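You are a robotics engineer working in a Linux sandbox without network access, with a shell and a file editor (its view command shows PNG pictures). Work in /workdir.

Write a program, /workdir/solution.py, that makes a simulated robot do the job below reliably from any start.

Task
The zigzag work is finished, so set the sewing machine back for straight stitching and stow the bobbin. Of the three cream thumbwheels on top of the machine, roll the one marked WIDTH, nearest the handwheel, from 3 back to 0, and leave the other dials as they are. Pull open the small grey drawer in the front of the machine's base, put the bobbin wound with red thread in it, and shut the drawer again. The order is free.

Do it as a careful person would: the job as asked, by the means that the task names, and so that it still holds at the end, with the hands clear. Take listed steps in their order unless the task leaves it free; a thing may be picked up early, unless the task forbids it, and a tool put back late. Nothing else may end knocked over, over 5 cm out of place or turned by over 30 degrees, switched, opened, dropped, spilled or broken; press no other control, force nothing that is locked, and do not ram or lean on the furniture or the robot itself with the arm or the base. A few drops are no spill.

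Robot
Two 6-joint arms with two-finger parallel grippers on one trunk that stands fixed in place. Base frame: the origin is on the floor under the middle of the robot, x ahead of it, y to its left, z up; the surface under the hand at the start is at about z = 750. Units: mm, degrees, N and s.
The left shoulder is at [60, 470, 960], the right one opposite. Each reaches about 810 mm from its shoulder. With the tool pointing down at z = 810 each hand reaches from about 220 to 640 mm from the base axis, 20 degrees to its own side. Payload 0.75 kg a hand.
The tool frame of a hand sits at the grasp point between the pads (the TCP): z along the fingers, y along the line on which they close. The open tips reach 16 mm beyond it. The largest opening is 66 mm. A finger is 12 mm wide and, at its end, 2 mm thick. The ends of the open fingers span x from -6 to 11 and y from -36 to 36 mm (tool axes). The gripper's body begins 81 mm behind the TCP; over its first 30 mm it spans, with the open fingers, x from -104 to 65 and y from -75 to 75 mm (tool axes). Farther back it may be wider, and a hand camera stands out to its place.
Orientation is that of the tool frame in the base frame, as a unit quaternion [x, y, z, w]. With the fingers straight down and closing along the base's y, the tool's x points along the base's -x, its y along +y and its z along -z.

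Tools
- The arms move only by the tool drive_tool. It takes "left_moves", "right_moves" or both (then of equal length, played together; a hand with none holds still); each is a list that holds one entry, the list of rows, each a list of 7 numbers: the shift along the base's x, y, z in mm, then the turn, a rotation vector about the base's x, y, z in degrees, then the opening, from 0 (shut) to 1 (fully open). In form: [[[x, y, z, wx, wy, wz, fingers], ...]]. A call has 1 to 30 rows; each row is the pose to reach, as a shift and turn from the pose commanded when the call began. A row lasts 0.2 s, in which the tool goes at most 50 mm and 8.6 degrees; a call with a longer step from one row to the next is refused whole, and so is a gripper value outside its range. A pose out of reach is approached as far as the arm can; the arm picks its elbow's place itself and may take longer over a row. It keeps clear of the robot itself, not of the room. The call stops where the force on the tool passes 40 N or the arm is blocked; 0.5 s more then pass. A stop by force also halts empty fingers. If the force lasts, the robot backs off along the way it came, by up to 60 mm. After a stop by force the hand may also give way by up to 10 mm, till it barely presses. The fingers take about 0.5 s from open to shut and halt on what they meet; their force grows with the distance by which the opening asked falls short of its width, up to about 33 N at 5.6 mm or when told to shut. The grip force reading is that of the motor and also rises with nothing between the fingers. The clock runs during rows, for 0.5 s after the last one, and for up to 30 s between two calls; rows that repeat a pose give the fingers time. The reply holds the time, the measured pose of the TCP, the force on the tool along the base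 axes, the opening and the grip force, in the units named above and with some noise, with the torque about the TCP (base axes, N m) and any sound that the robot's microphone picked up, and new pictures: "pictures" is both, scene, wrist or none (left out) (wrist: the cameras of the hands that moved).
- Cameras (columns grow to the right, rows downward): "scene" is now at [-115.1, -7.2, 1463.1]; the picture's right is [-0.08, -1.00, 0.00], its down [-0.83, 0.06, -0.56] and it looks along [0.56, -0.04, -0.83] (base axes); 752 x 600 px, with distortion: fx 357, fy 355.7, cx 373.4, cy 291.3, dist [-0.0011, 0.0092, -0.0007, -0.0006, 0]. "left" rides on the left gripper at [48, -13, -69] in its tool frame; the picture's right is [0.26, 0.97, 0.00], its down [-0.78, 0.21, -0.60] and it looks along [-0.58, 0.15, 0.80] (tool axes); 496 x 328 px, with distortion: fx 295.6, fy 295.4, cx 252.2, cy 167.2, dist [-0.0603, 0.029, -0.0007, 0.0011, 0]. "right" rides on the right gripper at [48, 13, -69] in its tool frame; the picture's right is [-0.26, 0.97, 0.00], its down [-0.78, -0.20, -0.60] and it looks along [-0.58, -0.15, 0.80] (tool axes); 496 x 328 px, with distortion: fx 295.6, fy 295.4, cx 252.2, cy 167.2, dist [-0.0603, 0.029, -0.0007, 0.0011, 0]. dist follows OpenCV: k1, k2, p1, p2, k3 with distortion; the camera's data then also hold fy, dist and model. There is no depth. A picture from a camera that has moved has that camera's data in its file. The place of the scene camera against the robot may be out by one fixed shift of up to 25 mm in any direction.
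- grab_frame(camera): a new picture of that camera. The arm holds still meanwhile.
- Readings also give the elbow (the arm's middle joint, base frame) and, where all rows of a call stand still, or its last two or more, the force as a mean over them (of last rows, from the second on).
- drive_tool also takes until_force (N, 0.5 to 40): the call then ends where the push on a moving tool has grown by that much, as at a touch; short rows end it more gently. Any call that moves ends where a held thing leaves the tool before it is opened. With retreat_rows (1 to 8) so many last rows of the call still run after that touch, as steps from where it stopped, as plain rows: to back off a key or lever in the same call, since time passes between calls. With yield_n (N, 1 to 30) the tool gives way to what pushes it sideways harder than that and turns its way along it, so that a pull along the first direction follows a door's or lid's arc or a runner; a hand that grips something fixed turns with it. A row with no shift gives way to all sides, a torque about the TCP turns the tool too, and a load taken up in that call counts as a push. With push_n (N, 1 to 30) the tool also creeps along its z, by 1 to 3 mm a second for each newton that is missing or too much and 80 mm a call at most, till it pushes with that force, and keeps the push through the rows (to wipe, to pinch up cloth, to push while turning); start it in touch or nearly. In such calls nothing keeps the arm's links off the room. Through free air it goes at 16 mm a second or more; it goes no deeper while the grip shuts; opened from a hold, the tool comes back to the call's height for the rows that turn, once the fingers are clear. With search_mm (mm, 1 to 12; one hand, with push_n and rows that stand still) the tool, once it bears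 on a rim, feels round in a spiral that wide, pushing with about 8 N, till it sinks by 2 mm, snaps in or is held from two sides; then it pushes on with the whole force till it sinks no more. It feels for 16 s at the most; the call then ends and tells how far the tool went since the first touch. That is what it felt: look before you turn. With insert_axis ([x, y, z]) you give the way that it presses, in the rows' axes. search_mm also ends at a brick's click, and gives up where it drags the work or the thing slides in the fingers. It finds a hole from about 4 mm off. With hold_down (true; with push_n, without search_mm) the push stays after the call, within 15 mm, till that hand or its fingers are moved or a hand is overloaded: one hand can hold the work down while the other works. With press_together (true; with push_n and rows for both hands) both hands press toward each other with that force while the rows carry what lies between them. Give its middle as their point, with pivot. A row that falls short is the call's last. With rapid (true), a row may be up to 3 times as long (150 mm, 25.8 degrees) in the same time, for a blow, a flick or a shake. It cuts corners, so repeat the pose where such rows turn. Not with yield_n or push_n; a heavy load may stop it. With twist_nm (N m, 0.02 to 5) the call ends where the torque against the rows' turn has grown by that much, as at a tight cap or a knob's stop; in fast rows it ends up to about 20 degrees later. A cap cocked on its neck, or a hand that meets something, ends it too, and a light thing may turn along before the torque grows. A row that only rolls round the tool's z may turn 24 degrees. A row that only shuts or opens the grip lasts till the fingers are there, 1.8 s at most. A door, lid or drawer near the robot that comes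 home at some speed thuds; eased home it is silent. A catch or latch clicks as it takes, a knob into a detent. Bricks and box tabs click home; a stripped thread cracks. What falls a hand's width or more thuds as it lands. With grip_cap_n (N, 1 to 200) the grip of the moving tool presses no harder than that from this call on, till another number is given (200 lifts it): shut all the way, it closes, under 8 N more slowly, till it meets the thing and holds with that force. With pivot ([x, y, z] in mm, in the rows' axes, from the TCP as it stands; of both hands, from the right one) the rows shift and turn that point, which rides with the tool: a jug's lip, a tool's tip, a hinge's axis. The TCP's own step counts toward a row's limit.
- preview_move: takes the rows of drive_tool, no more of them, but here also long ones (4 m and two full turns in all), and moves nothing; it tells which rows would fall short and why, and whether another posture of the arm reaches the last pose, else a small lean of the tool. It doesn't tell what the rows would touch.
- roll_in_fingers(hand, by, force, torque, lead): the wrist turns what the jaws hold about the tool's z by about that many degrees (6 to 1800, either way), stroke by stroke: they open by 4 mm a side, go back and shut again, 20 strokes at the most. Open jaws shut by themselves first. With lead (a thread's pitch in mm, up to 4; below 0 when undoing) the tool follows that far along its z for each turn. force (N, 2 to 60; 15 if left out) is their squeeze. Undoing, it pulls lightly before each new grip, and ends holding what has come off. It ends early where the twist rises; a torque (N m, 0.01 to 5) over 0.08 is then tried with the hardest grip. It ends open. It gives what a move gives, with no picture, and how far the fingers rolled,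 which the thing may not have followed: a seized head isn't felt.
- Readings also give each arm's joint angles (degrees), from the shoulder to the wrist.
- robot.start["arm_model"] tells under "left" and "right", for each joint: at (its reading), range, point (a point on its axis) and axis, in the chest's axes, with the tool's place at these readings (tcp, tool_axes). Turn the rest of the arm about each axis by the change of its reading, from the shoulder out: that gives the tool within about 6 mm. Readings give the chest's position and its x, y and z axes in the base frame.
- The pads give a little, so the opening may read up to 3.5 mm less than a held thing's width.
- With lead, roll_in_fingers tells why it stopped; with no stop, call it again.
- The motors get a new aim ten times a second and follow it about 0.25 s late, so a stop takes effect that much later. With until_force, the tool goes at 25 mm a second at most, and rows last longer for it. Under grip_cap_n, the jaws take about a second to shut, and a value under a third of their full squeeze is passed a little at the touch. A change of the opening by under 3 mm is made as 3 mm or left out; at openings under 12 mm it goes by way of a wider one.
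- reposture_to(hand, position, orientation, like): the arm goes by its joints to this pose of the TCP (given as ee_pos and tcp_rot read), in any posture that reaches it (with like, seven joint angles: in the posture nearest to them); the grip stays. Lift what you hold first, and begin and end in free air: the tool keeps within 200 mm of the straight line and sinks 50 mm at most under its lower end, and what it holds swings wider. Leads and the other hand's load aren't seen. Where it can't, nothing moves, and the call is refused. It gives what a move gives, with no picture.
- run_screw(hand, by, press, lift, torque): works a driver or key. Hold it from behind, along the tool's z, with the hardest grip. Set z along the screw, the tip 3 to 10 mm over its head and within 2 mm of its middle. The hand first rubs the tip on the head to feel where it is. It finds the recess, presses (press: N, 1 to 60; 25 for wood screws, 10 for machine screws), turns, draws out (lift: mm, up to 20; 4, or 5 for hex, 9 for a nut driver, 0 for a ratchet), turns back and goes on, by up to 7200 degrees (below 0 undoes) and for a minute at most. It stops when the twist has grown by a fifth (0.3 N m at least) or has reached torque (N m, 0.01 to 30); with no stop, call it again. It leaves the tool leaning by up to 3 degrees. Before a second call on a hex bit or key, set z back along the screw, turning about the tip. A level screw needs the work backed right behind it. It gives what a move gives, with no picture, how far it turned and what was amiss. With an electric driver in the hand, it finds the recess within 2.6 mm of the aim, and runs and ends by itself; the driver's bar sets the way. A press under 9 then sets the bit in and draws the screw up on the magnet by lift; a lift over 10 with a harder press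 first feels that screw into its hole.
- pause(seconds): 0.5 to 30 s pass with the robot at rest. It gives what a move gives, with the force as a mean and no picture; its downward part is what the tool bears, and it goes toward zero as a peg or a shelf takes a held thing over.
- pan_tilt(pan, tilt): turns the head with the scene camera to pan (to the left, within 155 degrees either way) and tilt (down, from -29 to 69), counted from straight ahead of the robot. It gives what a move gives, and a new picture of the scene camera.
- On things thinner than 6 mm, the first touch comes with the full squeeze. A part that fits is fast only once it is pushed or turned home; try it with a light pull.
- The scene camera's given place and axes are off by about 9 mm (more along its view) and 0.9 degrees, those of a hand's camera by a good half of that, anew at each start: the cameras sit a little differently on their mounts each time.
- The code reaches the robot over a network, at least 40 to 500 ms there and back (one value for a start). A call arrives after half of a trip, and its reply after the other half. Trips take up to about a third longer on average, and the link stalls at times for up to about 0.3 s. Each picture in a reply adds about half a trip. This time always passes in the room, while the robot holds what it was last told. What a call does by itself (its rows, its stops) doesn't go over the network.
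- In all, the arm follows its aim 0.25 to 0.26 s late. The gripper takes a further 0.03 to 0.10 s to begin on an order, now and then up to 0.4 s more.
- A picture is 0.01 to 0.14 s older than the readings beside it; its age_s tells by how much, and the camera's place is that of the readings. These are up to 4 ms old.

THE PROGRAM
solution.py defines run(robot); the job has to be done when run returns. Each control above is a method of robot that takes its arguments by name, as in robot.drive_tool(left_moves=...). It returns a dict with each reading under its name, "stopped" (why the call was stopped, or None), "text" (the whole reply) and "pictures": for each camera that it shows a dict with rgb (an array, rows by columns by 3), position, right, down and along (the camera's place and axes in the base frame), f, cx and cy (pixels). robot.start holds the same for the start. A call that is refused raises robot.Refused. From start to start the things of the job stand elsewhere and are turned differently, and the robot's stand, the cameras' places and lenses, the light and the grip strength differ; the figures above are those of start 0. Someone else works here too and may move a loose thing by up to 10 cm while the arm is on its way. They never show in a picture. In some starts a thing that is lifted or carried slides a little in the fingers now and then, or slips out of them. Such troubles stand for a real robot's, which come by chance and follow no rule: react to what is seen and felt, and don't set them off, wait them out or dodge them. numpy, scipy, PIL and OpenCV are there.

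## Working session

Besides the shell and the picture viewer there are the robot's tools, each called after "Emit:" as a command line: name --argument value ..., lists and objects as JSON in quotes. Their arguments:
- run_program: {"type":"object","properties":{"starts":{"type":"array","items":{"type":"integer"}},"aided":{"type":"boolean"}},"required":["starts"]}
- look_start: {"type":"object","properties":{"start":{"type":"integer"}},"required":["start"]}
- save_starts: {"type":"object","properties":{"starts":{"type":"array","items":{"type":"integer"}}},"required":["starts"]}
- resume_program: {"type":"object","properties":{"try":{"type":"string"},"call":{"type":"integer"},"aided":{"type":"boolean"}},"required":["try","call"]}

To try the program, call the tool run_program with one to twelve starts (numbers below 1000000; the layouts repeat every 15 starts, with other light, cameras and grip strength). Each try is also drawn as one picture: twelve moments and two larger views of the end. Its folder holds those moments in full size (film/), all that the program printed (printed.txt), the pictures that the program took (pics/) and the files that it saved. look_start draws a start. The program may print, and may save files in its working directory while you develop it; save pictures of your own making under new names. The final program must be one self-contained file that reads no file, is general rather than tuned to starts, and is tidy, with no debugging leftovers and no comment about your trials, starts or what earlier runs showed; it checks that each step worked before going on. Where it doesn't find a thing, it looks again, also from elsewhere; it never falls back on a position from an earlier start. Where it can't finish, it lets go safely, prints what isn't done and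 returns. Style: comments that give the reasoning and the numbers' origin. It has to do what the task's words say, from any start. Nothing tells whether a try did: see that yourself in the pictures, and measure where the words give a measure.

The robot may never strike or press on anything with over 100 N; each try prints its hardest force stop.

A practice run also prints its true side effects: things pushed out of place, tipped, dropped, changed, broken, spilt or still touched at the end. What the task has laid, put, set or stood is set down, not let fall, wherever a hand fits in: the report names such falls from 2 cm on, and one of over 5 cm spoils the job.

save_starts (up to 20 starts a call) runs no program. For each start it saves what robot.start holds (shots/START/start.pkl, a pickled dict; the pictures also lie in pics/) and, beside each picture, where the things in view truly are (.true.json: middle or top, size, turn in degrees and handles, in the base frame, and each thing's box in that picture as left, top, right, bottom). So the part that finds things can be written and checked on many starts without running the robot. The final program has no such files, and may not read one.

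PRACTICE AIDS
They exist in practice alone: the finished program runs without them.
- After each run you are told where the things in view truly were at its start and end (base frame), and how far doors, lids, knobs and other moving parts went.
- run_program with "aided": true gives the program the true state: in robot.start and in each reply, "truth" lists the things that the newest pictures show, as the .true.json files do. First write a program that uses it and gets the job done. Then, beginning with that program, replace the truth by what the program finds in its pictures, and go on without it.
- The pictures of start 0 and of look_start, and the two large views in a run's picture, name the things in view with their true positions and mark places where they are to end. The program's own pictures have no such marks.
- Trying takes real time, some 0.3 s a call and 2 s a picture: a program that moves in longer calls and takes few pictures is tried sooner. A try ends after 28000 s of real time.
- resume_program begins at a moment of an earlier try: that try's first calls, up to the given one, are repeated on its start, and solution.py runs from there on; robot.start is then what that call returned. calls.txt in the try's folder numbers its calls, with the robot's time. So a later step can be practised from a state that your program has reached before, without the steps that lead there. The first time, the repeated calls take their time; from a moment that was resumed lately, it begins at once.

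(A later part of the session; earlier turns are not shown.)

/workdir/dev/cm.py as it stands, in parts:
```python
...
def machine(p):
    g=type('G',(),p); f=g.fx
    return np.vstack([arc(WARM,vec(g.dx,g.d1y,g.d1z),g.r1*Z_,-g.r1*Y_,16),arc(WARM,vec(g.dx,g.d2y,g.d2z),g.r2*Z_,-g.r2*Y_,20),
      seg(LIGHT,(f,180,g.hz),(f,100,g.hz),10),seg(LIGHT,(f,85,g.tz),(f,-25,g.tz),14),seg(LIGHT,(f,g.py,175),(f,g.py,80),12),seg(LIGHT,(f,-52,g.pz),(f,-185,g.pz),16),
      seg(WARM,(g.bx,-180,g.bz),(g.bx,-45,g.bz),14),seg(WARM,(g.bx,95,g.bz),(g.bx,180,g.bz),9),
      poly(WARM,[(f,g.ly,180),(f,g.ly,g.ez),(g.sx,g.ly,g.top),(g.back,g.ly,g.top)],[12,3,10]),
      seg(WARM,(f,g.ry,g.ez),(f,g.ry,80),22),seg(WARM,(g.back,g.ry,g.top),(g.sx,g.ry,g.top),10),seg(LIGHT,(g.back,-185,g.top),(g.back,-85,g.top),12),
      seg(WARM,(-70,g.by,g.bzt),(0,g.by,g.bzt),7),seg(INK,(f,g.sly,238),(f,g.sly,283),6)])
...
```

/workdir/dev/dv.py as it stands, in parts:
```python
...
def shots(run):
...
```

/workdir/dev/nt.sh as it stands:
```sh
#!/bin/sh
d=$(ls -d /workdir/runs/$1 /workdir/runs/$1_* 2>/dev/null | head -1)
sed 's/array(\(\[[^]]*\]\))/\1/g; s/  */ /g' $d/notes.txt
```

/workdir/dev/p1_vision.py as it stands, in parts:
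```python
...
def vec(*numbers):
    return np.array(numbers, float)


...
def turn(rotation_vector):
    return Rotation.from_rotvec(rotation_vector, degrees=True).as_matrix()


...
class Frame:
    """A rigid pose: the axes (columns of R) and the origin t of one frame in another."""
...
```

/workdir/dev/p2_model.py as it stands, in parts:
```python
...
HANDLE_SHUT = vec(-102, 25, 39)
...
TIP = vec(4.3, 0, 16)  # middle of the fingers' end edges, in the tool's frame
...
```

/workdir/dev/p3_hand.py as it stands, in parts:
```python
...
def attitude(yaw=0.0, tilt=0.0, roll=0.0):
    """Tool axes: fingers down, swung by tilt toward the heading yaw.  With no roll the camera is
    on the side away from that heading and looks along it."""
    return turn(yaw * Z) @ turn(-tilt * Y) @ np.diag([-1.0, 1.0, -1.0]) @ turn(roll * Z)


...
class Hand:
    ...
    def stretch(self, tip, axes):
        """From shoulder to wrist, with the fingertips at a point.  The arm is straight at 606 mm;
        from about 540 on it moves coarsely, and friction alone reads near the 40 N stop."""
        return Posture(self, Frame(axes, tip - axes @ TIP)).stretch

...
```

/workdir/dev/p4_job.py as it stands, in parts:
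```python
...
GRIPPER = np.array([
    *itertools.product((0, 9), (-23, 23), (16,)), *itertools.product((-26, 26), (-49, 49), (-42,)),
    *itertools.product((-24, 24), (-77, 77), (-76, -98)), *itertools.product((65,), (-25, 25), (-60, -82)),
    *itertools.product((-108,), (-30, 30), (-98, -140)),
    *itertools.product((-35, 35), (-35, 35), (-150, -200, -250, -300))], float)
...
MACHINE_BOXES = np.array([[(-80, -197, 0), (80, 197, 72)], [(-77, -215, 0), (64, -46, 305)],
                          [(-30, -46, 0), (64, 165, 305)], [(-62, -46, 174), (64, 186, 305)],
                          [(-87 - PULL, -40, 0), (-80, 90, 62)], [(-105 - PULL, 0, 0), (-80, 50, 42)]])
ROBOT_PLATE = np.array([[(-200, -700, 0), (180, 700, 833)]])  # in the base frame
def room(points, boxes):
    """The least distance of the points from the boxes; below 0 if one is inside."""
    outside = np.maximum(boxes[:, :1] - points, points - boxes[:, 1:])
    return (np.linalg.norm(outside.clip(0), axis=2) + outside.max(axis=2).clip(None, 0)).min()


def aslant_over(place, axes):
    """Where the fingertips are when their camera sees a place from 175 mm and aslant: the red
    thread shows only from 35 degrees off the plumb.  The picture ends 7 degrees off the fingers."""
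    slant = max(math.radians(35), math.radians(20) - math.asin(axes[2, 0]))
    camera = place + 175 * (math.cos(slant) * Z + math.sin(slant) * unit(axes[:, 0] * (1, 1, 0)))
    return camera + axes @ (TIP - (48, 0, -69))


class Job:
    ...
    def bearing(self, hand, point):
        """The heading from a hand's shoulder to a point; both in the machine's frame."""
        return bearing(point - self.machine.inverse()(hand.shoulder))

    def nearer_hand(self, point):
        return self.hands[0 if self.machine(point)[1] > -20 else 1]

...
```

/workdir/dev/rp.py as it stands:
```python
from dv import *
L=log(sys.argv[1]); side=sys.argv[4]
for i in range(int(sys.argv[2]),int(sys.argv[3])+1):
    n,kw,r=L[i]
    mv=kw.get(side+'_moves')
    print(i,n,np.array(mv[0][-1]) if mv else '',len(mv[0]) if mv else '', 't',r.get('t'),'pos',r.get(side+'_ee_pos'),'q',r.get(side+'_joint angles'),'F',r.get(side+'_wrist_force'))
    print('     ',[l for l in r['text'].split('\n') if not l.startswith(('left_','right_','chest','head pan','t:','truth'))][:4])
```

```bash
cd /workdir/dev && for r in 104 107 109 110 100 103; do echo "--- $r"; ./nt.sh 018_start$r | awk '/== face_handle/{n++} n>=2' | grep -e "shift" -e '!!' -e "== slide" -e "== face" -e "== leave" | head -11 | cut -c1-150; done; python3 rp.py 018_start104 81 83 left
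```

```text
--- 104
 78 == face_handle pulled 83.2 t 170.7
 80 shift l [7.6 0.2 1.5] miss [0.4 0.8 0.1] tip [257.1 75.7 773.2] F [-5.4, 13.4, 2.4] q4 [104.8, -93.2] 
 81 shift l [71.2 0.4 0. ] miss [-2.4 -1.2 -0.8] tip [325.8 74.9 772.4] F [-12.1, 13.8, 3.6] q4 [97.4, -104.0] push
 81 == slide_drawer None pulled 14.5 t 179.2
 82 !! ['heard: thud'] None
 82 shift l [21.5 0.1 0. ] miss [-4.9 -0.3 0. ] tip [342.3 74.8 772.3] F [-17.8, 18.9, 9.1] q4 [94.6, -106.9] push
 82 == slide_drawer None pulled -2.0 t 184.9
 83 shift l [-14. -0.1 -0. ] miss [ 7. -2.4 3.7] tip [335.5 72. 776.1] F [9.5, -15.9, -7.4] q4 [95.9, -105.7] 
 85 shift l [ 0.6 3.3 25.3] miss [-0.4 -2. 6.4] tip [335.6 73.3 807.9] F [5.6, -13.0, -7.5] q4 [96.2, -107.1] 
 86 == leave_handle None pulled 0.5 t 193.0
 87 shift l [-13.2 1.3 48.2] miss [ 1.3 2.2 -1.5] tip [323.7 77.2 854.7] F [-0.7, 2.8, -9.1] q4 [95.9, -107.9] 
--- 107
 81 == face_handle pulled 82.9 t 154.8
 83 shift l [7.3 1.6 0.4] miss [-1.9 -0.2 0.5] tip [309. 35.9 774. ] F [-4.6, 7.8, 0.4] q4 [88.6, -102.9] 
 84 shift l [70.9 0.2 0. ] miss [-5.1 -4.2 -0.3] tip [374.7 31.9 773.6] F [-14.8, 16.1, 2.8] q4 [77.5, -112.7] push
 84 == slide_drawer None pulled 17.2 t 162.7
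 85 !! ['heard: thud'] None
 85 shift l [24.2 0.1 0. ] miss [-3.1 -0.7 -0.3] tip [395.7 31.4 773.3] F [-18.8, 18.7, 2.8] q4 [72.8, -115.6] push
 85 == slide_drawer None pulled -3.8 t 168.9
 86 shift l [-14. -0. -0.] miss [ 5. 1. -3.6] tip [386.8 32.4 769.7] F [12.1, -18.3, -6.2] q4 [75.2, -114.1] 
 88 shift l [ 5.5 2.5 29.5] miss [-0.4 0.2 -3.5] tip [391.2 36.2 796.1] F [-0.7, 1.3, -8.5] q4 [74.5, -115.5] 
 89 == leave_handle None pulled 1.2 t 175.0
 90 shift l [-12.7 -0.1 48.4] miss [3.7 0.8 0.2] tip [382.4 37. 845.2] F [0.1, 1.5, -7.6] q4 [73.6, -115.9] 
--- 109
 78 == face_handle pulled 82.9 t 165.6
 80 shift l [ 5.9 -2.9 0.2] miss [-1. -1.5 0.5] tip [310.8 27.1 775.7] F [-6.9, 14.9, 2.1] q4 [86.7, -97.9] 
 81 shift l [70.9 0.8 0. ] miss [-3.4 -0.4 -2.1] tip [378.2 27.5 773.6] F [-13.6, 18.2, 4.0] q4 [76.8, -106.9] push
 81 == slide_drawer None pulled 15.5 t 173.9
 82 !! ['heard: thud'] None
 82 shift l [22.5 0.3 0. ] miss [-3.4 -0.5 -0.2] tip [397.2 27.4 773.3] F [-21.2, 22.3, 5.7] q4 [72.4, -110.3] push
 82 == slide_drawer None pulled -3.5 t 179.8
 83 shift l [-14. -0.2 -0. ] miss [ 6.8 -0.1 1.2] tip [390.1 26.9 774.6] F [12.1, -18.6, -5.6] q4 [74.5, -109.1] 
 85 shift l [ 2.6 1.9 27.8] miss [-2.1 -1.6 -2.8] tip [390.2 27.2 799.8] F [-1.4, 1.2, -8.2] q4 [73.9, -109.9] 
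 86 == leave_handle None pulled 0.0 t 186.4
 87 shift l [-13.1 0.4 48.2] miss [ 2.4 -0.5 0.5] tip [379.4 26.8 849.1] F [0.1, -0.4, -7.7] q4 [73.5, -110.7] 
--- 110
 87 == face_handle pulled 89.7 t 196.8
 89 shift l [ 6.2 -2.4 2.4] miss [-0.9 -0.6 0.6] tip [302.5 22.2 775.6] F [-7.6, 16.0, 3.0] q4 [87.0, -102.1] 
 90 shift l [77.7 1.2 0. ] miss [-1.8 -0.9 -1.6] tip [378.3 22.5 773.9] F [-13.8, 19.3, 5.4] q4 [76.1, -112.9] push
 90 == slide_drawer None pulled 13.9 t 206.1
 91 !! ['heard: thud'] None
 91 shift l [20.9 0.3 0. ] miss [-3.8 -0.4 -0.2] tip [395.4 22.4 773.7] F [-18.0, 21.5, 2.2] q4 [72.9, -115.4] push
 91 == slide_drawer None pulled -3.1 t 211.8
 92 shift l [-14. -0.2 -0. ] miss [ 6.1 1.9 -3.6] tip [387.4 24.3 770.1] F [11.6, -19.3, -6.5] q4 [74.3, -114.4] 
 94 shift l [ 2.7 -0.9 31.8] miss [-1. 0.3 -2.9] tip [389.2 23.6 799.5] F [-2.0, 2.2, -9.4] q4 [73.2, -115.9] 
 95 == leave_handle None pulled 0.1 t 219.3
 96 shift l [-12.7 -0.2 48.4] miss [ 0.7 -1.4 1. ] tip [377.5 21.5 849.6] F [-0.1, 1.1, -8.2] q4 [72.0, -116.4] 
--- 100
 81 == face_handle pulled 83.4 t 167.1
 83 shift l [6.8 0.5 1.3] miss [-0.3 -1.9 0.9] tip [303.7 13.6 774.7] F [-6.0, 15.5, 3.2] q4 [86.0, -101.8] 
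 84 shift l [ 0.3 1.9 -0.9] miss [ 0.8 -1. 1.1] tip [304.9 14.6 774.9] F [4.9, -12.5, -3.6] q4 [86.0, -101.2] 
 85 shift l [71.3 1.7 0. ] miss [-4. -0.3 -0.2] tip [372.1 15.9 774.7] F [-12.8, 16.7, 3.1] q4 [77.5, -111.5] push
 85 == slide_drawer None pulled 16.2 t 177.0
 86 shift l [23.2 0.6 0. ] miss [-5.5 -1.5 -0.6] tip [389.7 15. 774. ] F [-19.9, 21.3, 3.3] q4 [73.8, -114.5] push
 86 == slide_drawer None pulled -1.4 t 183.1
 87 shift l [-14. -0.3 -0. ] miss [ 7.6 3.3 -3.9] tip [383.3 18.2 770.1] F [11.5, -18.8, -7.4] q4 [75.4, -113.1] 
 89 shift l [ 1.1 0. 33. ] miss [ 0.8 -1.4 -2.1] tip [383.6 15.8 801.1] F [-0.7, 0.2, -9.1] q4 [74.4, -114.8] 
 90 == leave_handle None pulled 0.5 t 189.7
 91 shift l [-12.9 0.3 48.3] miss [ 1.5 0.2 -0.1] tip [372.3 16.4 849.5] F [0.8, -0.3, -9.2] q4 [73.8, -115.6] 
--- 103
 79 == face_handle pulled 88.1 t 151.4
 81 shift l [ 5.6 0.1 -0.6] miss [-0.3 0.4 -1. ] tip [303.2 24.4 775.1] F [-5.8, 13.9, 3.6] q4 [85.9, -101.5] 
 82 shift l [76.1 0.7 0. ] miss [-1.3 -0.6 -0.5] tip [377.9 24.5 774.5] F [-14.2, 18.8, 3.2] q4 [74.9, -111.8] push
 82 == slide_drawer None pulled 13.4 t 159.2
 83 shift l [20.4 0.2 0. ] miss [-4.4 -0.2 -0.4] tip [393.9 24.6 774.1] F [-20.7, 23.4, 5.8] q4 [71.7, -114.0] push
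 83 == slide_drawer None pulled -2.6 t 164.6
 84 shift l [-14. -0.1 -0. ] miss [ 5.7 -1.4 -0.5] tip [385.6 23. 773.6] F [11.7, -19.4, -6.9] q4 [73.2, -112.8] 
 86 shift l [ 2.9 2.1 29.3] miss [-1.3 0.8 -3.1] tip [386.7 25.8 800.2] F [0.1, 0.2, -8.9] q4 [72.8, -114.2] 
 87 == leave_handle None pulled 0.3 t 170.7
 88 shift l [-12.8 0.1 48.3] miss [ 2.6 -0.7 -1.4] tip [376.7 24.8 847.6] F [1.0, 0.6, -9.0] q4 [72.5, -114.9] 
 89 shift l [-52.9 -0.5 31. ] miss [-0.4 -1.9 4.6] tip [323.4 22.4 883.3] F [9.6, -17.7, -4.2] q4 [77.7, -109.8] 
81 drive_tool [72.9  1.9 -0.7  0.1  0.   0.2  0. ] 18 t 179.2 pos [317.6, 74.9, 786.8] q [62.3, 33.7, 0.0, 97.4, -19.2, 42.6, -104.0] F [-12.1, 13.8, 3.6]
      ["left joints allow a turn about the tool's z of: [70.0, -280.0]"]
82 drive_tool [21.1 -0.3  0.9 -0.1 -0.  -0.1  0. ] 25 t 184.9 pos [334.2, 74.7, 786.8] q [60.3, 35.1, 0.0, 94.6, -18.0, 43.8, -106.9] F [-17.8, 18.9, 9.1]
      ["left joints allow a turn about the tool's z of: [60.0, -280.0]", 'heard: thud']
83 drive_tool [-16.6  -6.2  17.1  -1.6  -0.9  -0.6   0. ] 7 t 187.1 pos [327.2, 72.2, 790.5] q [61.4, 34.0, 0.0, 95.9, -18.9, 42.9, -105.7] F [9.5, -15.9, -7.4]
      ["left joints allow a turn about the tool's z of: [70.0, -280.0]"]
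```

```bash
cd /workdir/dev && mkdir -p old/v3 && cp p?_*.py old/v3/ && cat g5.py; cat > g6.py <<'E'
import pickle,sys
for f in ('p1_vision.py','p2_model.py','p3_hand.py','p4_job.py'): exec(open('/workdir/dev/'+f).read())
L=pickle.load(open('/workdir/runs/018_start100/log.pkl','rb'))
class R: start=L[0][2]
job=Job(R())
def boxes(p):
    b=MACHINE_BOXES.copy(); b[4,0,0]=-87-p; b[5,0,0]=-105-p; return b
def best(hand,place,p,tilts,asides):
    B=boxes(p)
    def m(c):
        aside,tilt=c
        axes=attitude(job.bearing(hand,place)+hand.sign*aside,tilt,180)
        tips=[place,place+40*Z,place+80*Z,aslant_over(place,axes)]
        pts=np.vstack([t+(GRIPPER-TIP)@axes.T for t in tips])
        free=min(25,room(pts,B),room(job.machine(pts),ROBOT_PLATE))
        far=max(0,hand.stretch(job.machine(tips[-1]),job.machine.R@axes)-530)
        return free-0.3*far-0.1*abs(tilt-10)-0.01*aside,free,aside,tilt
    return max(map(m,itertools.product(asides,tilts)))
for ox in (450,500):
  job.machine=Frame(t=(ox,0,750))
  for p,tilts in ((87,range(-40,31,10)),(0,range(-40,31,10))):
    print('origin',ox,'pulled',p)
    ys=(-140,-100,-70,-30,25,80,105,125,150,180,210,222,235,260)
    print('     '+''.join('%9d'%y for y in ys))
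    for x in (20,-20,-60,-92,-105,-120,-140,-170,-200,-230):
        row=''
        for y in ys:
            pl=vec(x,y,0)
            if room(pl[None]+5*Z,boxes(0)[:1])<10: row+='        .'; continue
            _,f,a,t=best(job.nearer_hand(pl),pl,p,tilts,range(25,166,10)); row+='%5d/%-3d'%(f,t)
        print('%5d'%x+row)
E
python3 g6.py
```

```text
import pickle
for f in ('p1_vision.py','p2_model.py','p3_hand.py','p4_job.py'): exec(open(f).read())
st=pickle.load(open('../shots/0/start.pkl','rb'))
class R: start=st
job=Job(R()); hand=job.hands[0]
for org in ((450,0),(500,0),(500,-100)):
    job.machine=Frame(t=(*org,750)); print(org)
    for x in (70,20,-50,-110,-170,-220):
        row=[]
        for y in (130,170,220,260,320,400,500):
            p=vec(x,y,0)
            if room((p+5*Z)[None],MACHINE_BOXES)<10: row.append('%22s'%'-'); continue
            A=job.pick_axes(hand,p); tilt=math.degrees(math.asin(A[2,0]))
            tips=[p,p+40*Z,p+80*Z,aslant_over(p,A)]
            pts=np.vstack([t+(GRIPPER-TIP)@A.T for t in tips])
            row.append('%4d/%3d r%3d p%3d s%3d'%(bearing(A[:,0]),round(tilt),room(pts,MACHINE_BOXES),room(job.machine(pts),ROBOT_PLATE),hand.stretch(job.machine(tips[-1]),A)))
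        print('%4d'%x,' |'.join(row))
origin 450 pulled 87
          -140     -100      -70      -30       25       80      105      125      150      180      210      222      235      260
   20        .        .        .        .        .        .        .        .        .        .    8/-40   20/-40   25/-40   25/-30
  -20        .        .        .        .        .        .        .        .        .        .    9/-40   21/-40   25/-40   24/-30
  -60        .        .        .        .        .        .        .        .        .        .    8/-40   20/-40   25/-40   25/-30
  -92  -22/-40  -40/-40  -45/-10  -36/0    -22/10   -20/0    -10/-40  -10/-40  -11/-30  -11/20    23/-40   25/-40   25/-30   25/-10
 -105   -9/-40  -28/-40  -31/-40  -30/-20  -22/10   -14/30    -8/-40   -6/-30   -7/-20    3/-40   22/-40   25/-40   25/-30   25/-10
 -120   -9/-40  -15/-40  -17/-40  -20/-20  -22/10   -14/30     0/-40    0/-40    1/-40   18/-40   25/-40   25/-30   24/-20   25/0  
 -140    5/-40    2/-40    0/-40  -12/10   -22/10   -11/10     3/-20   16/-40   20/-40   22/-40   25/-30   25/-20   25/-10   25/10 
 -170   14/10    16/-20   16/-20   -3/0     -9/0     -2/-10   13/-30   20/0     23/0     23/0     24/0     25/0     25/0     25/0  
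 -200   12/-10   12/-10    9/0      2/-10   -3/0      2/-10    4/10    14/-30   23/-10   25/0     25/0     25/0     25/0     25/0  
 -230   19/-10   18/-10   13/-10    2/-10    2/-10    2/-10    8/-40   12/-10   18/-10   24/-40   25/-30   25/-30   25/-30   25/-20
origin 450 pulled 0
          -140     -100      -70      -30       25       80      105      125      150      180      210      222      235      260
   20        .        .        .        .        .        .        .        .        .        .    8/-40   20/-40   25/-40   25/-30
  -20        .        .        .        .        .        .        .        .        .        .    9/-40   21/-40   25/-40   24/-30
  -60        .        .        .        .        .        .        .        .        .        .    8/-40   20/-40   25/-40   25/-30
  -92  -22/-40  -40/-40  -45/-10  -36/0    -20/0    -14/-40  -10/-40  -10/-40  -11/-30  -11/20    23/-40   25/-40   25/-30   25/-10
 -105   -9/-40  -28/-40  -31/-40  -30/-20  -14/-40  -14/30    -8/-40   -6/-30   -7/-20    3/-40   22/-40   25/-40   25/-30   25/-10
 -120   -9/-40  -15/-40  -17/-40  -17/-20   -6/-30   -5/-30    0/-40    0/-40    0/30    18/-40   25/-40   25/-30   24/-20   25/0  
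 -140    5/-40    2/-40    0/-40   -3/-10    4/20     9/-40   12/-40   16/-40   20/-40   22/-40   25/-30   25/-20   25/-10   25/10 
 -170   14/10    16/-20   16/10    21/0     22/0     22/0     23/0     23/0     23/0     23/0     24/0     25/0     25/0     25/0  
 -200   12/-10   12/-10   11/0     17/0     25/0     25/0     25/0     25/0     25/0     25/0     25/0     25/0     25/0     25/0  
 -230   19/-10   18/-10   17/-10   16/-10   16/-10   17/-10   19/-10   20/-10   18/-10   24/-40   25/-30   25/-30   25/-30   25/-20
origin 500 pulled 87
          -140     -100      -70      -30       25       80      105      125      150      180      210      222      235      260
   20        .        .        .        .        .        .        .        .        .        .    7/-40   20/-40   25/-40   25/-30
  -20        .        .        .        .        .        .        .        .        .        .    8/-40   19/-40   25/-40   25/-30
  -60        .        .        .        .        .        .        .        .        .        .    9/-40   21/-40   25/-40   25/-30
  -92  -19/-40  -35/-40  -37/-40  -36/-20  -22/0    -20/0     -9/-40   -9/-40   -9/-40  -10/20    24/-40   25/-40   25/-30   24/-10
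 -105   -8/-40  -23/-40  -26/-40  -25/-20  -22/0    -20/0     -8/-40   -6/-30   -6/-30    4/-40   24/-40   25/-40   25/-30   25/0  
 -120   -4/-40   -9/-40  -12/-40  -22/10   -22/10   -15/30     1/-40    3/-40    4/-40   18/-40   25/-40   25/-30   25/-20   25/20 
 -140   11/-40    7/-40    5/-40  -11/10   -22/10   -12/10     4/-20   17/-30   23/-40   25/-40   25/-30   24/20    25/20    25/10 
 -170   24/-20   25/-30   25/-30   -7/20    -9/20    -3/0     16/-20   25/-10   25/-10   25/10    25/10    25/10    25/10    25/10 
 -200   25/10    25/10    24/-10    2/-20   -3/20     2/-10   18/-20   25/-10   25/10    25/10    25/10    25/10    25/10    25/10 
 -230   25/0     25/0     24/-10   10/-10    6/10    11/-20   19/-10   25/-20   25/0     25/0     25/0     25/0     25/0     25/0  
origin 500 pulled 0
          -140     -100      -70      -30       25       80      105      125      150      180      210      222      235      260
   20        .        .        .        .        .        .        .        .        .        .    7/-40   20/-40   25/-40   25/-30
  -20        .        .        .        .        .        .        .        .        .        .    8/-40   19/-40   25/-40   25/-30
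  -60        .        .        .        .        .        .        .        .        .        .    9/-40   21/-40   25/-40   25/-30
  -92  -19/-40  -35/-40  -37/-40  -36/-20  -14/-40  -14/-40   -9/-40   -9/-40   -9/-40  -10/20    24/-40   25/-40   25/-30   24/-10
 -105   -8/-40  -23/-40  -26/-40  -25/-20  -14/-40  -12/-30   -8/-40   -6/-30   -6/-30    4/-40   24/-40   25/-40   25/-30   25/0  
 -120   -4/-40   -9/-40  -12/-40  -17/-10   -4/-30    0/-40    2/-40    3/-40    2/30    18/-40   25/-40   25/-30   25/-20   25/20 
 -140   11/-40    7/-40    5/-40    2/-40   11/-40   16/-40   17/-40   17/-30   23/-40   25/-40   22/30    24/20    25/20    25/10 
 -170   24/-20   25/-30   25/-30   25/-30   24/30    25/-10   25/-10   23/10    25/30    25/10    25/10    25/10    25/10    25/10 
 -200   25/10    25/10    25/10    25/10    25/10    25/10    25/10    25/10    25/10    25/10    25/10    25/10    25/10    25/10 
 -230   25/0     25/0     25/0     25/0     25/0     25/0     25/0     25/0     25/0     25/0     25/0     25/0     25/0     25/0  
```

```bash
cd /workdir/dev && sed -i 's/tips=\[place,place+40\*Z,place+80\*Z,aslant_over(place,axes)\]/tips=[place+18*Z,place,place-25*axes[:,2],place-50*axes[:,2]]/; s/for ox in (450,500)/for ox in (450,)/; s/range(-40,31,10)/range(-40,41,10)/g; s/.%5d\/%-3d.%(f,t)/"%4d\/%3d\/%-3d"%(f,job.bearing(job.nearer_hand(pl),pl)+a*job.nearer_hand(pl).sign,t)/; s/%9d/%12d/; s/        \./           ./' g6.py && python3 g6.py
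```

```text
origin 450 pulled 87
             -140        -100         -70         -30          25          80         105         125         150         180         210         222         235         260
   20           .           .           .           .           .           .           .           .           .           .   8/ 92/-40  20/ 93/-40  25/ 75/-40  25/ 37/-30
  -20           .           .           .           .           .           .           .           .           .           .   9/ 89/-40  21/ 91/-40  25/ 72/-40  24/ 35/-30
  -60           .           .           .           .           .           .           .           .           .           .   8/ 86/-40  20/ 88/-40  25/ 69/-40  25/ 42/-30
  -92   0/  2/30   -1/ -3/30   -6/ 18/30  -13/-29/10  -16/ -1/0   -11/ 32/10   -7/-25/30    0/-14/20    6/ -2/20    6/ -9/10   23/123/-40  25/105/-40  25/116/-30  23/-10/20 
 -105   1/-35/30   -4/ -2/20   -2/ 29/30  -14/-47/0   -25/-32/10  -11/ 61/10   -7/-27/20    0/-25/20   12/-13/20   14/  0/20   22/122/-40  25/103/-40  25/115/-30  25/-11/10 
 -120   4/ 25/20    4/ -1/20    0/ 30/20  -15/-86/0   -25/-33/10  -14/ 89/0     0/111/-40   0/-26/20   10/ -4/10   13/-22/10   25/111/-40  25/ 92/-30  24/ 93/-20  25/-12/0  
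 -140   9/ 27/10   10/ 30/10   -1/ 33/10  -12/-94/0   -25/-35/10  -11/ 97/0     7/ 99/-20  16/110/-40  20/112/-40  16/ 45/10   25/ 98/-30  22/ 20/0    25/ 11/0    25/ 54/10 
 -170  25/ 31/0    15/-85/10   16/-93/-20   5/ 38/10   -9/  1/10    5/-35/10   13/ 96/-30  20/107/0    23/ 89/0    24/-27/0    25/-24/0    25/-23/0    25/-21/0    25/-18/0  
 -200  25/  5/0    25/-22/-10  14/ 19/0    13/ 21/0     2/ -1/10   12/-19/0    14/-17/0    13/-26/0    23/ 25/-10  25/-11/0    25/ -8/0    25/ -7/0    25/ -6/0    25/-12/0  
 -230  19/  0/-10  18/  1/-10  13/ -6/-10   5/  5/0     5/  4/0     7/ -2/0     8/ -1/0    12/  9/-10  18/  1/-10  24/ -6/-20  25/ -3/-20  24/  7/-20  25/  0/-20  25/  2/-20
origin 450 pulled 0
             -140        -100         -70         -30          25          80         105         125         150         180         210         222         235         260
   20           .           .           .           .           .           .           .           .           .           .   8/ 92/-40  20/ 93/-40  25/ 75/-40  25/ 37/-30
  -20           .           .           .           .           .           .           .           .           .           .   9/ 89/-40  21/ 91/-40  25/ 72/-40  24/ 35/-30
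  -60           .           .           .           .           .           .           .           .           .           .   8/ 86/-40  20/ 88/-40  25/ 69/-40  25/ 42/-30
  -92   0/  2/30   -1/ -3/30    0/ -1/30    0/  0/30   -2/ -1/10    3/ -7/20    2/ -5/20    5/ -4/20    6/ -2/20    6/ -9/10   23/123/-40  25/105/-40  25/116/-30  23/-10/20 
 -105   1/-35/30    1/-32/30    0/-40/30    2/-17/20   -2/ -2/10    7/-18/20   13/ -7/20   13/  4/20   13/ -3/20   14/  0/20   22/122/-40  25/103/-40  25/115/-30  25/-11/10 
 -120   4/ 25/20    8/-51/30    4/  0/20   10/ 33/20    8/ -3/10   13/-10/10   13/-18/10   13/-16/10   13/-14/10   13/-22/10   25/111/-40  25/ 92/-30  24/ 93/-20  25/-12/0  
 -140   9/ 27/10   11/-39/10   12/-56/10   11/ 35/10   11/-35/10   12/ 37/10   13/ 39/10   14/ 50/10   16/ 42/10   19/ 55/20   25/ 98/-30  22/ 20/0    25/ 11/0    25/ 54/10 
 -170  25/ 31/0    25/ 34/0    25/ 36/0    25/ -1/0    25/  1/0    25/ -5/0    25/-13/0    25/-32/0    25/-30/0    24/-27/0    25/-24/0    25/-23/0    25/-21/0    25/-18/0  
 -200  25/  5/0    25/  7/0    25/  9/0    25/ 11/0    25/-11/0    25/ -9/0    25/ -7/0    25/ -6/0    25/-14/0    25/-11/0    25/ -8/0    25/ -7/0    25/ -6/0    25/-12/0  
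 -230  19/  0/-10  18/  1/-10  17/  3/-10  18/ 15/-20  20/  4/-20  21/ -2/-20  22/ -1/-20  22/  0/-20  22/  1/-20  24/ -6/-20  25/ -3/-20  24/  7/-20  25/  0/-20  25/  2/-20
```

```bash
cd /workdir/dev && cat dv.py | head -40; cat > h1.py <<'E'
from dv import *
import glob
exec(open('p2_model.py').read())
for d in sorted(glob.glob('/workdir/runs/017_*'))+sorted(glob.glob('/workdir/runs/018_*')):
    run=d.split('/')[-1]; out=[];first=None
    for s in shots(run):
        if s['kind']=='find' and s['cam']=='scene':
            F=s['pic'].camera@s['out']; F=Frame(turn(bearing(F.R[:,0])*Z),(*F.t[:2],750))
            h=F(HANDLE_SHUT)
            if first is None: first=h; b0=bearing(F.R[:,0]); out.append('%s %.1f'%(h[:2].round(1),b0))
            else: out.append('%d:%s %.1f'%(s['i'],(h-first)[:2].round(1),bearing(F.R[:,0])-b0))
    print(run,' | '.join(out))
E
python3 h1.py
```

```text
import pickle, time, glob, json, sys
from p1_vision import *
from mont import mont
from scipy.optimize import least_squares
np.set_printoptions(precision=1,suppress=True,linewidth=200)
def draw(pic,outline,pose,k=2,gamma=0.7,im=None):
    if im is None:
        im=(255*(pic.rgb[...,::-1]/255)**gamma).astype(np.uint8); im[pic.free==0]//=2; im=cv2.resize(im,None,fx=k,fy=k,interpolation=cv2.INTER_CUBIC)
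    _,px,n,m,f=pic.match(outline,pose,2.5)
    for p,nn,mm,ff in zip(px,n,m,f):
        if np.abs(p).max()<2000:
            q=((p+.5)*k-.5); c=(0,255,0) if ff and abs(mm)<1.3 else (0,0,255)
            cv2.line(im,tuple(np.rint(q*16).astype(int)),tuple(np.rint((q+nn*2.5)*16).astype(int)),c,1,cv2.LINE_AA,4)
    return im
def calibrate(build,params,views,sig,reaches=(4,3,2.5,2.5),psig=2.0,fixed=()):
    """views: list of [pic,pose,(pose prior)] ; build(params)->outline of constant length"""
    keys=[k for k in params if k not in fixed]; x0=np.array([params[k] for k in keys],float); x=x0.copy()
    B=lambda x: build({**params,**dict(zip(keys,x))})
    d=np.zeros((len(views),6)); pr=np.diag(np.r_[np.ones(3)/sig[0],np.ones(3)/sig[1]]**2)
    for reach in reaches:
        o=B(x); os_=[B(x+1e-3*e) for e in np.eye(len(x))]; piv=o[:,:3].mean(0)
        S=np.diag(np.ones(len(x))/psig**2); b=-S@(x-x0); keep=[]; res=[]
        for v,dd in zip(views,d):
            pic,p0=v[:2]; P=p0.moved(dd[:3],dd[3:],piv)
            _,px,n,m,f=pic.match(o,P,reach)
            Jp=np.stack([((pic.trace(o,p0.moved((dd+1e-3*e)[:3],(dd+1e-3*e)[3:],piv))[1]-px)*n).sum(1)/1e-3 for e in np.eye(6)],1)
            Jx=np.stack([((pic.trace(oo,P)[1]-px)*n).sum(1)/1e-3 if len(oo)==len(o) else 0*m for oo in os_],1)
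            w=f/(1+(m/(0.3*reach))**2)
            A=Jp.T*w@Jp+pr; C=Jp.T*w@Jx; g=Jp.T*w@m-pr@dd; Ai=np.linalg.inv(A)
            S=S+Jx.T*w@Jx-C.T@Ai@C; b=b+Jx.T*w@m-C.T@Ai@g; keep.append((Ai,C,g)); res+=list(m[f])
        dx=np.linalg.solve(S,b); x=x+dx
        for dd,(Ai,C,g) in zip(d,keep): dd+=Ai@(g-C@dx)
        print('reach',reach,'n',len(res),'mad',np.median(np.abs(res)).round(2),'rms',np.std(res).round(2))
    sd=np.sqrt(np.diag(np.linalg.inv(S)))
    print(', '.join(f'{k}={v:.2f}({s:.2f})' for k,v,s in zip(keys,x,sd)))
    return {**params,**dict(zip(keys,x))},[v[1].moved(dd[:3],dd[3:],piv) for v,dd in zip(views,d)]
def tool(r,side): return Frame(Rotation.from_quat(r[side+'_tcp_rot']).as_matrix(),r[side+'_ee_pos'])
def rundir(run): return (glob.glob(f'/workdir/runs/{run}')+sorted(glob.glob(f'/workdir/runs/{run}_*')))[0]
def log(run): return pickle.load(open(rundir(run)+'/log.pkl','rb'))
def shots(run):
017_start0 [356.5  46.7] 0.7 | 20:[0.3 0. ] 0.0 | 69:[0.1 0.1] -0.0 | 98:[0.1 0.1] 0.0 | 128:[0.2 0. ] -0.0 | 161:[0.1 0. ] 0.0
017_start1 [403.5  31.7] 1.2 | 23:[ 1. -0.] -0.4 | 73:[0.  0.4] 0.0 | 105:[1.5 0.1] -0.6 | 136:[-0.1  0.2] -0.0
017_start4 [418.6  46.3] 0.9 | 23:[-0. -0.] -0.0 | 24:[-0.4 -1.6] 0.1 | 25:[-6.9  3.4] -0.1 | 26:[ 5.  -9.1] -0.6 | 27:[ 1.5 -0.5] 0.1 | 82:[ 1.5 -0.8] 0.1 | 83:[ 0.4 -1.4] -0.1 | 84:[-6.7  3.7] -0.2 | 85:[ 4.8 -8.7] -0.4 | 86:[ 2.  -0.5] 0.1
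017_start8 [395.8 -59.5] 0.7 | 21:[ 2.  -0.5] -0.6 | 75:[ 0.3 -0.2] -0.1 | 111:[ 2.1 -0.6] -0.6 | 149:[-0.2 -1. ] 0.4 | 169:[ 1.2 -0.8] 0.0 | 190:[ 6.7 -0.6] -0.7 | 215:[-22.3  -9.3] 5.4 | 216:[-19.8 -11. ] 5.2 | 217:[-24.4 -11.1] 5.0 | 218:[-16.  -12.7] 5.4 | 219:[-19.4  -8.6] 5.3
018_start100 [405.2  34.3] 1.4 | 24:[0.2 0.1] -0.0
018_start101 [403.3  16.8] 1.6 | 23:[-0.2  0.1] 0.0
018_start102 [362.3  33.4] 0.8 | 22:[-0.1 -0.1] 0.0
018_start103 [412.5  38.7] 0.5 | 21:[-0.2 -0. ] 0.1
018_start104 [327.1  73.5] 0.3 | 23:[ 0.5 -0.1] -0.2
018_start105 [358.3  21.8] 0.4 | 21:[-1.   0.2] 0.6
018_start106 [394.    9.1] 0.6 | 25:[0.1 0.2] 0.0
018_start107 [403.8  21. ] 0.1 | 23:[ 0.1 -0.1] -0.1
018_start108 [351.5  27. ] -0.6 | 22:[ 0.4 -0.1] -0.2
018_start109 [408.   21.9] 0.7 | 23:[-0.2  0.2] 0.2
018_start110 [386.   27.5] 0.9 | 22:[-0.2  0.1] 0.1
018_start111 [409.1  41.5] 1.7 | 21:[1.  0.2] -0.5
```

```bash
cd /workdir/dev && python3 - <<'E'
import pickle,glob
v=[]
for f in sorted(glob.glob('/workdir/runs/01[5-8]*/log.pkl')):
    L=pickle.load(open(f,'rb')); v.append((f.split('/')[-2][9:],L[0][2]['head pan, tilt'],[round(x) for x in L[0][2]['pictures']['scene']['position']]))
print(v[:32])
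L=pickle.load(open(glob.glob('/workdir/runs/017_start4/log.pkl')[0],'rb'))
for i in range(22,29): print(i,L[i][0],{k:v for k,v in L[i][1].items() if 'moves' not in k},L[i][2].get('t'),L[i][2].get('head pan, tilt'))
E
```

```text
[('1', [13.3, 40.4], [-97, 26, 1491]), ('14', [22.0, 43.5], [-105, 41, 1485]), ('4', [4.3, 46.7], [-102, 8, 1479]), ('8', [11.0, 43.6], [-99, 21, 1485]), ('10', [13.7, 57.4], [-120, 21, 1461]), ('11', [-5.2, 50.8], [-107, -9, 1472]), ('12', [1.7, 44.5], [-98, 3, 1483]), ('13', [11.9, 53.3], [-113, 20, 1468]), ('15', [5.4, 42.9], [-97, 10, 1486]), ('17', [-3.8, 49.5], [-105, -7, 1474]), ('18', [-3.2, 46.2], [-101, -6, 1480]), ('20', [16.9, 46.5], [-105, 31, 1480]), ('23', [-10.4, 45.2], [-101, -19, 1482]), ('6', [7.5, 41.5], [-96, 14, 1489]), ('7', [-3.9, 47.1], [-102, -7, 1478]), ('9', [0.1, 56.2], [-115, 0, 1463]), ('0', [-4.5, 56.0], [-115, -7, 1463]), ('1', [13.3, 40.4], [-97, 26, 1491]), ('4', [4.3, 46.7], [-102, 8, 1479]), ('8', [11.0, 43.6], [-99, 21, 1485]), ('100', [-3.5, 50.2], [-106, -6, 1473]), ('101', [-8.5, 46.9], [-102, -16, 1479]), ('102', [4.3, 53.3], [-111, 7, 1468]), ('103', [7.4, 45.9], [-101, 14, 1481]), ('104', [20.6, 47.1], [-108, 37, 1478]), ('105', [13.6, 42.7], [-99, 26, 1487]), ('106', [6.8, 42.3], [-96, 13, 1487]), ('107', [0.4, 47.4], [-102, 1, 1478]), ('108', [2.7, 51.8], [-108, 5, 1470]), ('109', [-2.7, 52.4], [-109, -5, 1469]), ('110', [2.9, 38.5], [-92, 6, 1495]), ('111', [13.9, 54.0], [-114, 23, 1466])]
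22 drive_tool {} 45.8 [4.3, 46.7]
23 grab_frame {'camera': 'scene'} None None
24 pan_tilt {'pan': 0, 'tilt': 50} 48.0 [-0.1, 49.9]
25 pan_tilt {'pan': 25, 'tilt': 50} 50.2 [25.1, 49.9]
26 pan_tilt {'pan': -25, 'tilt': 50} 52.8 [-24.9, 49.9]
27 pan_tilt {'pan': 0, 'tilt': 35} 55.0 [0.0, 35.0]
28 drive_tool {} 59.1 [0.0, 35.0]
```

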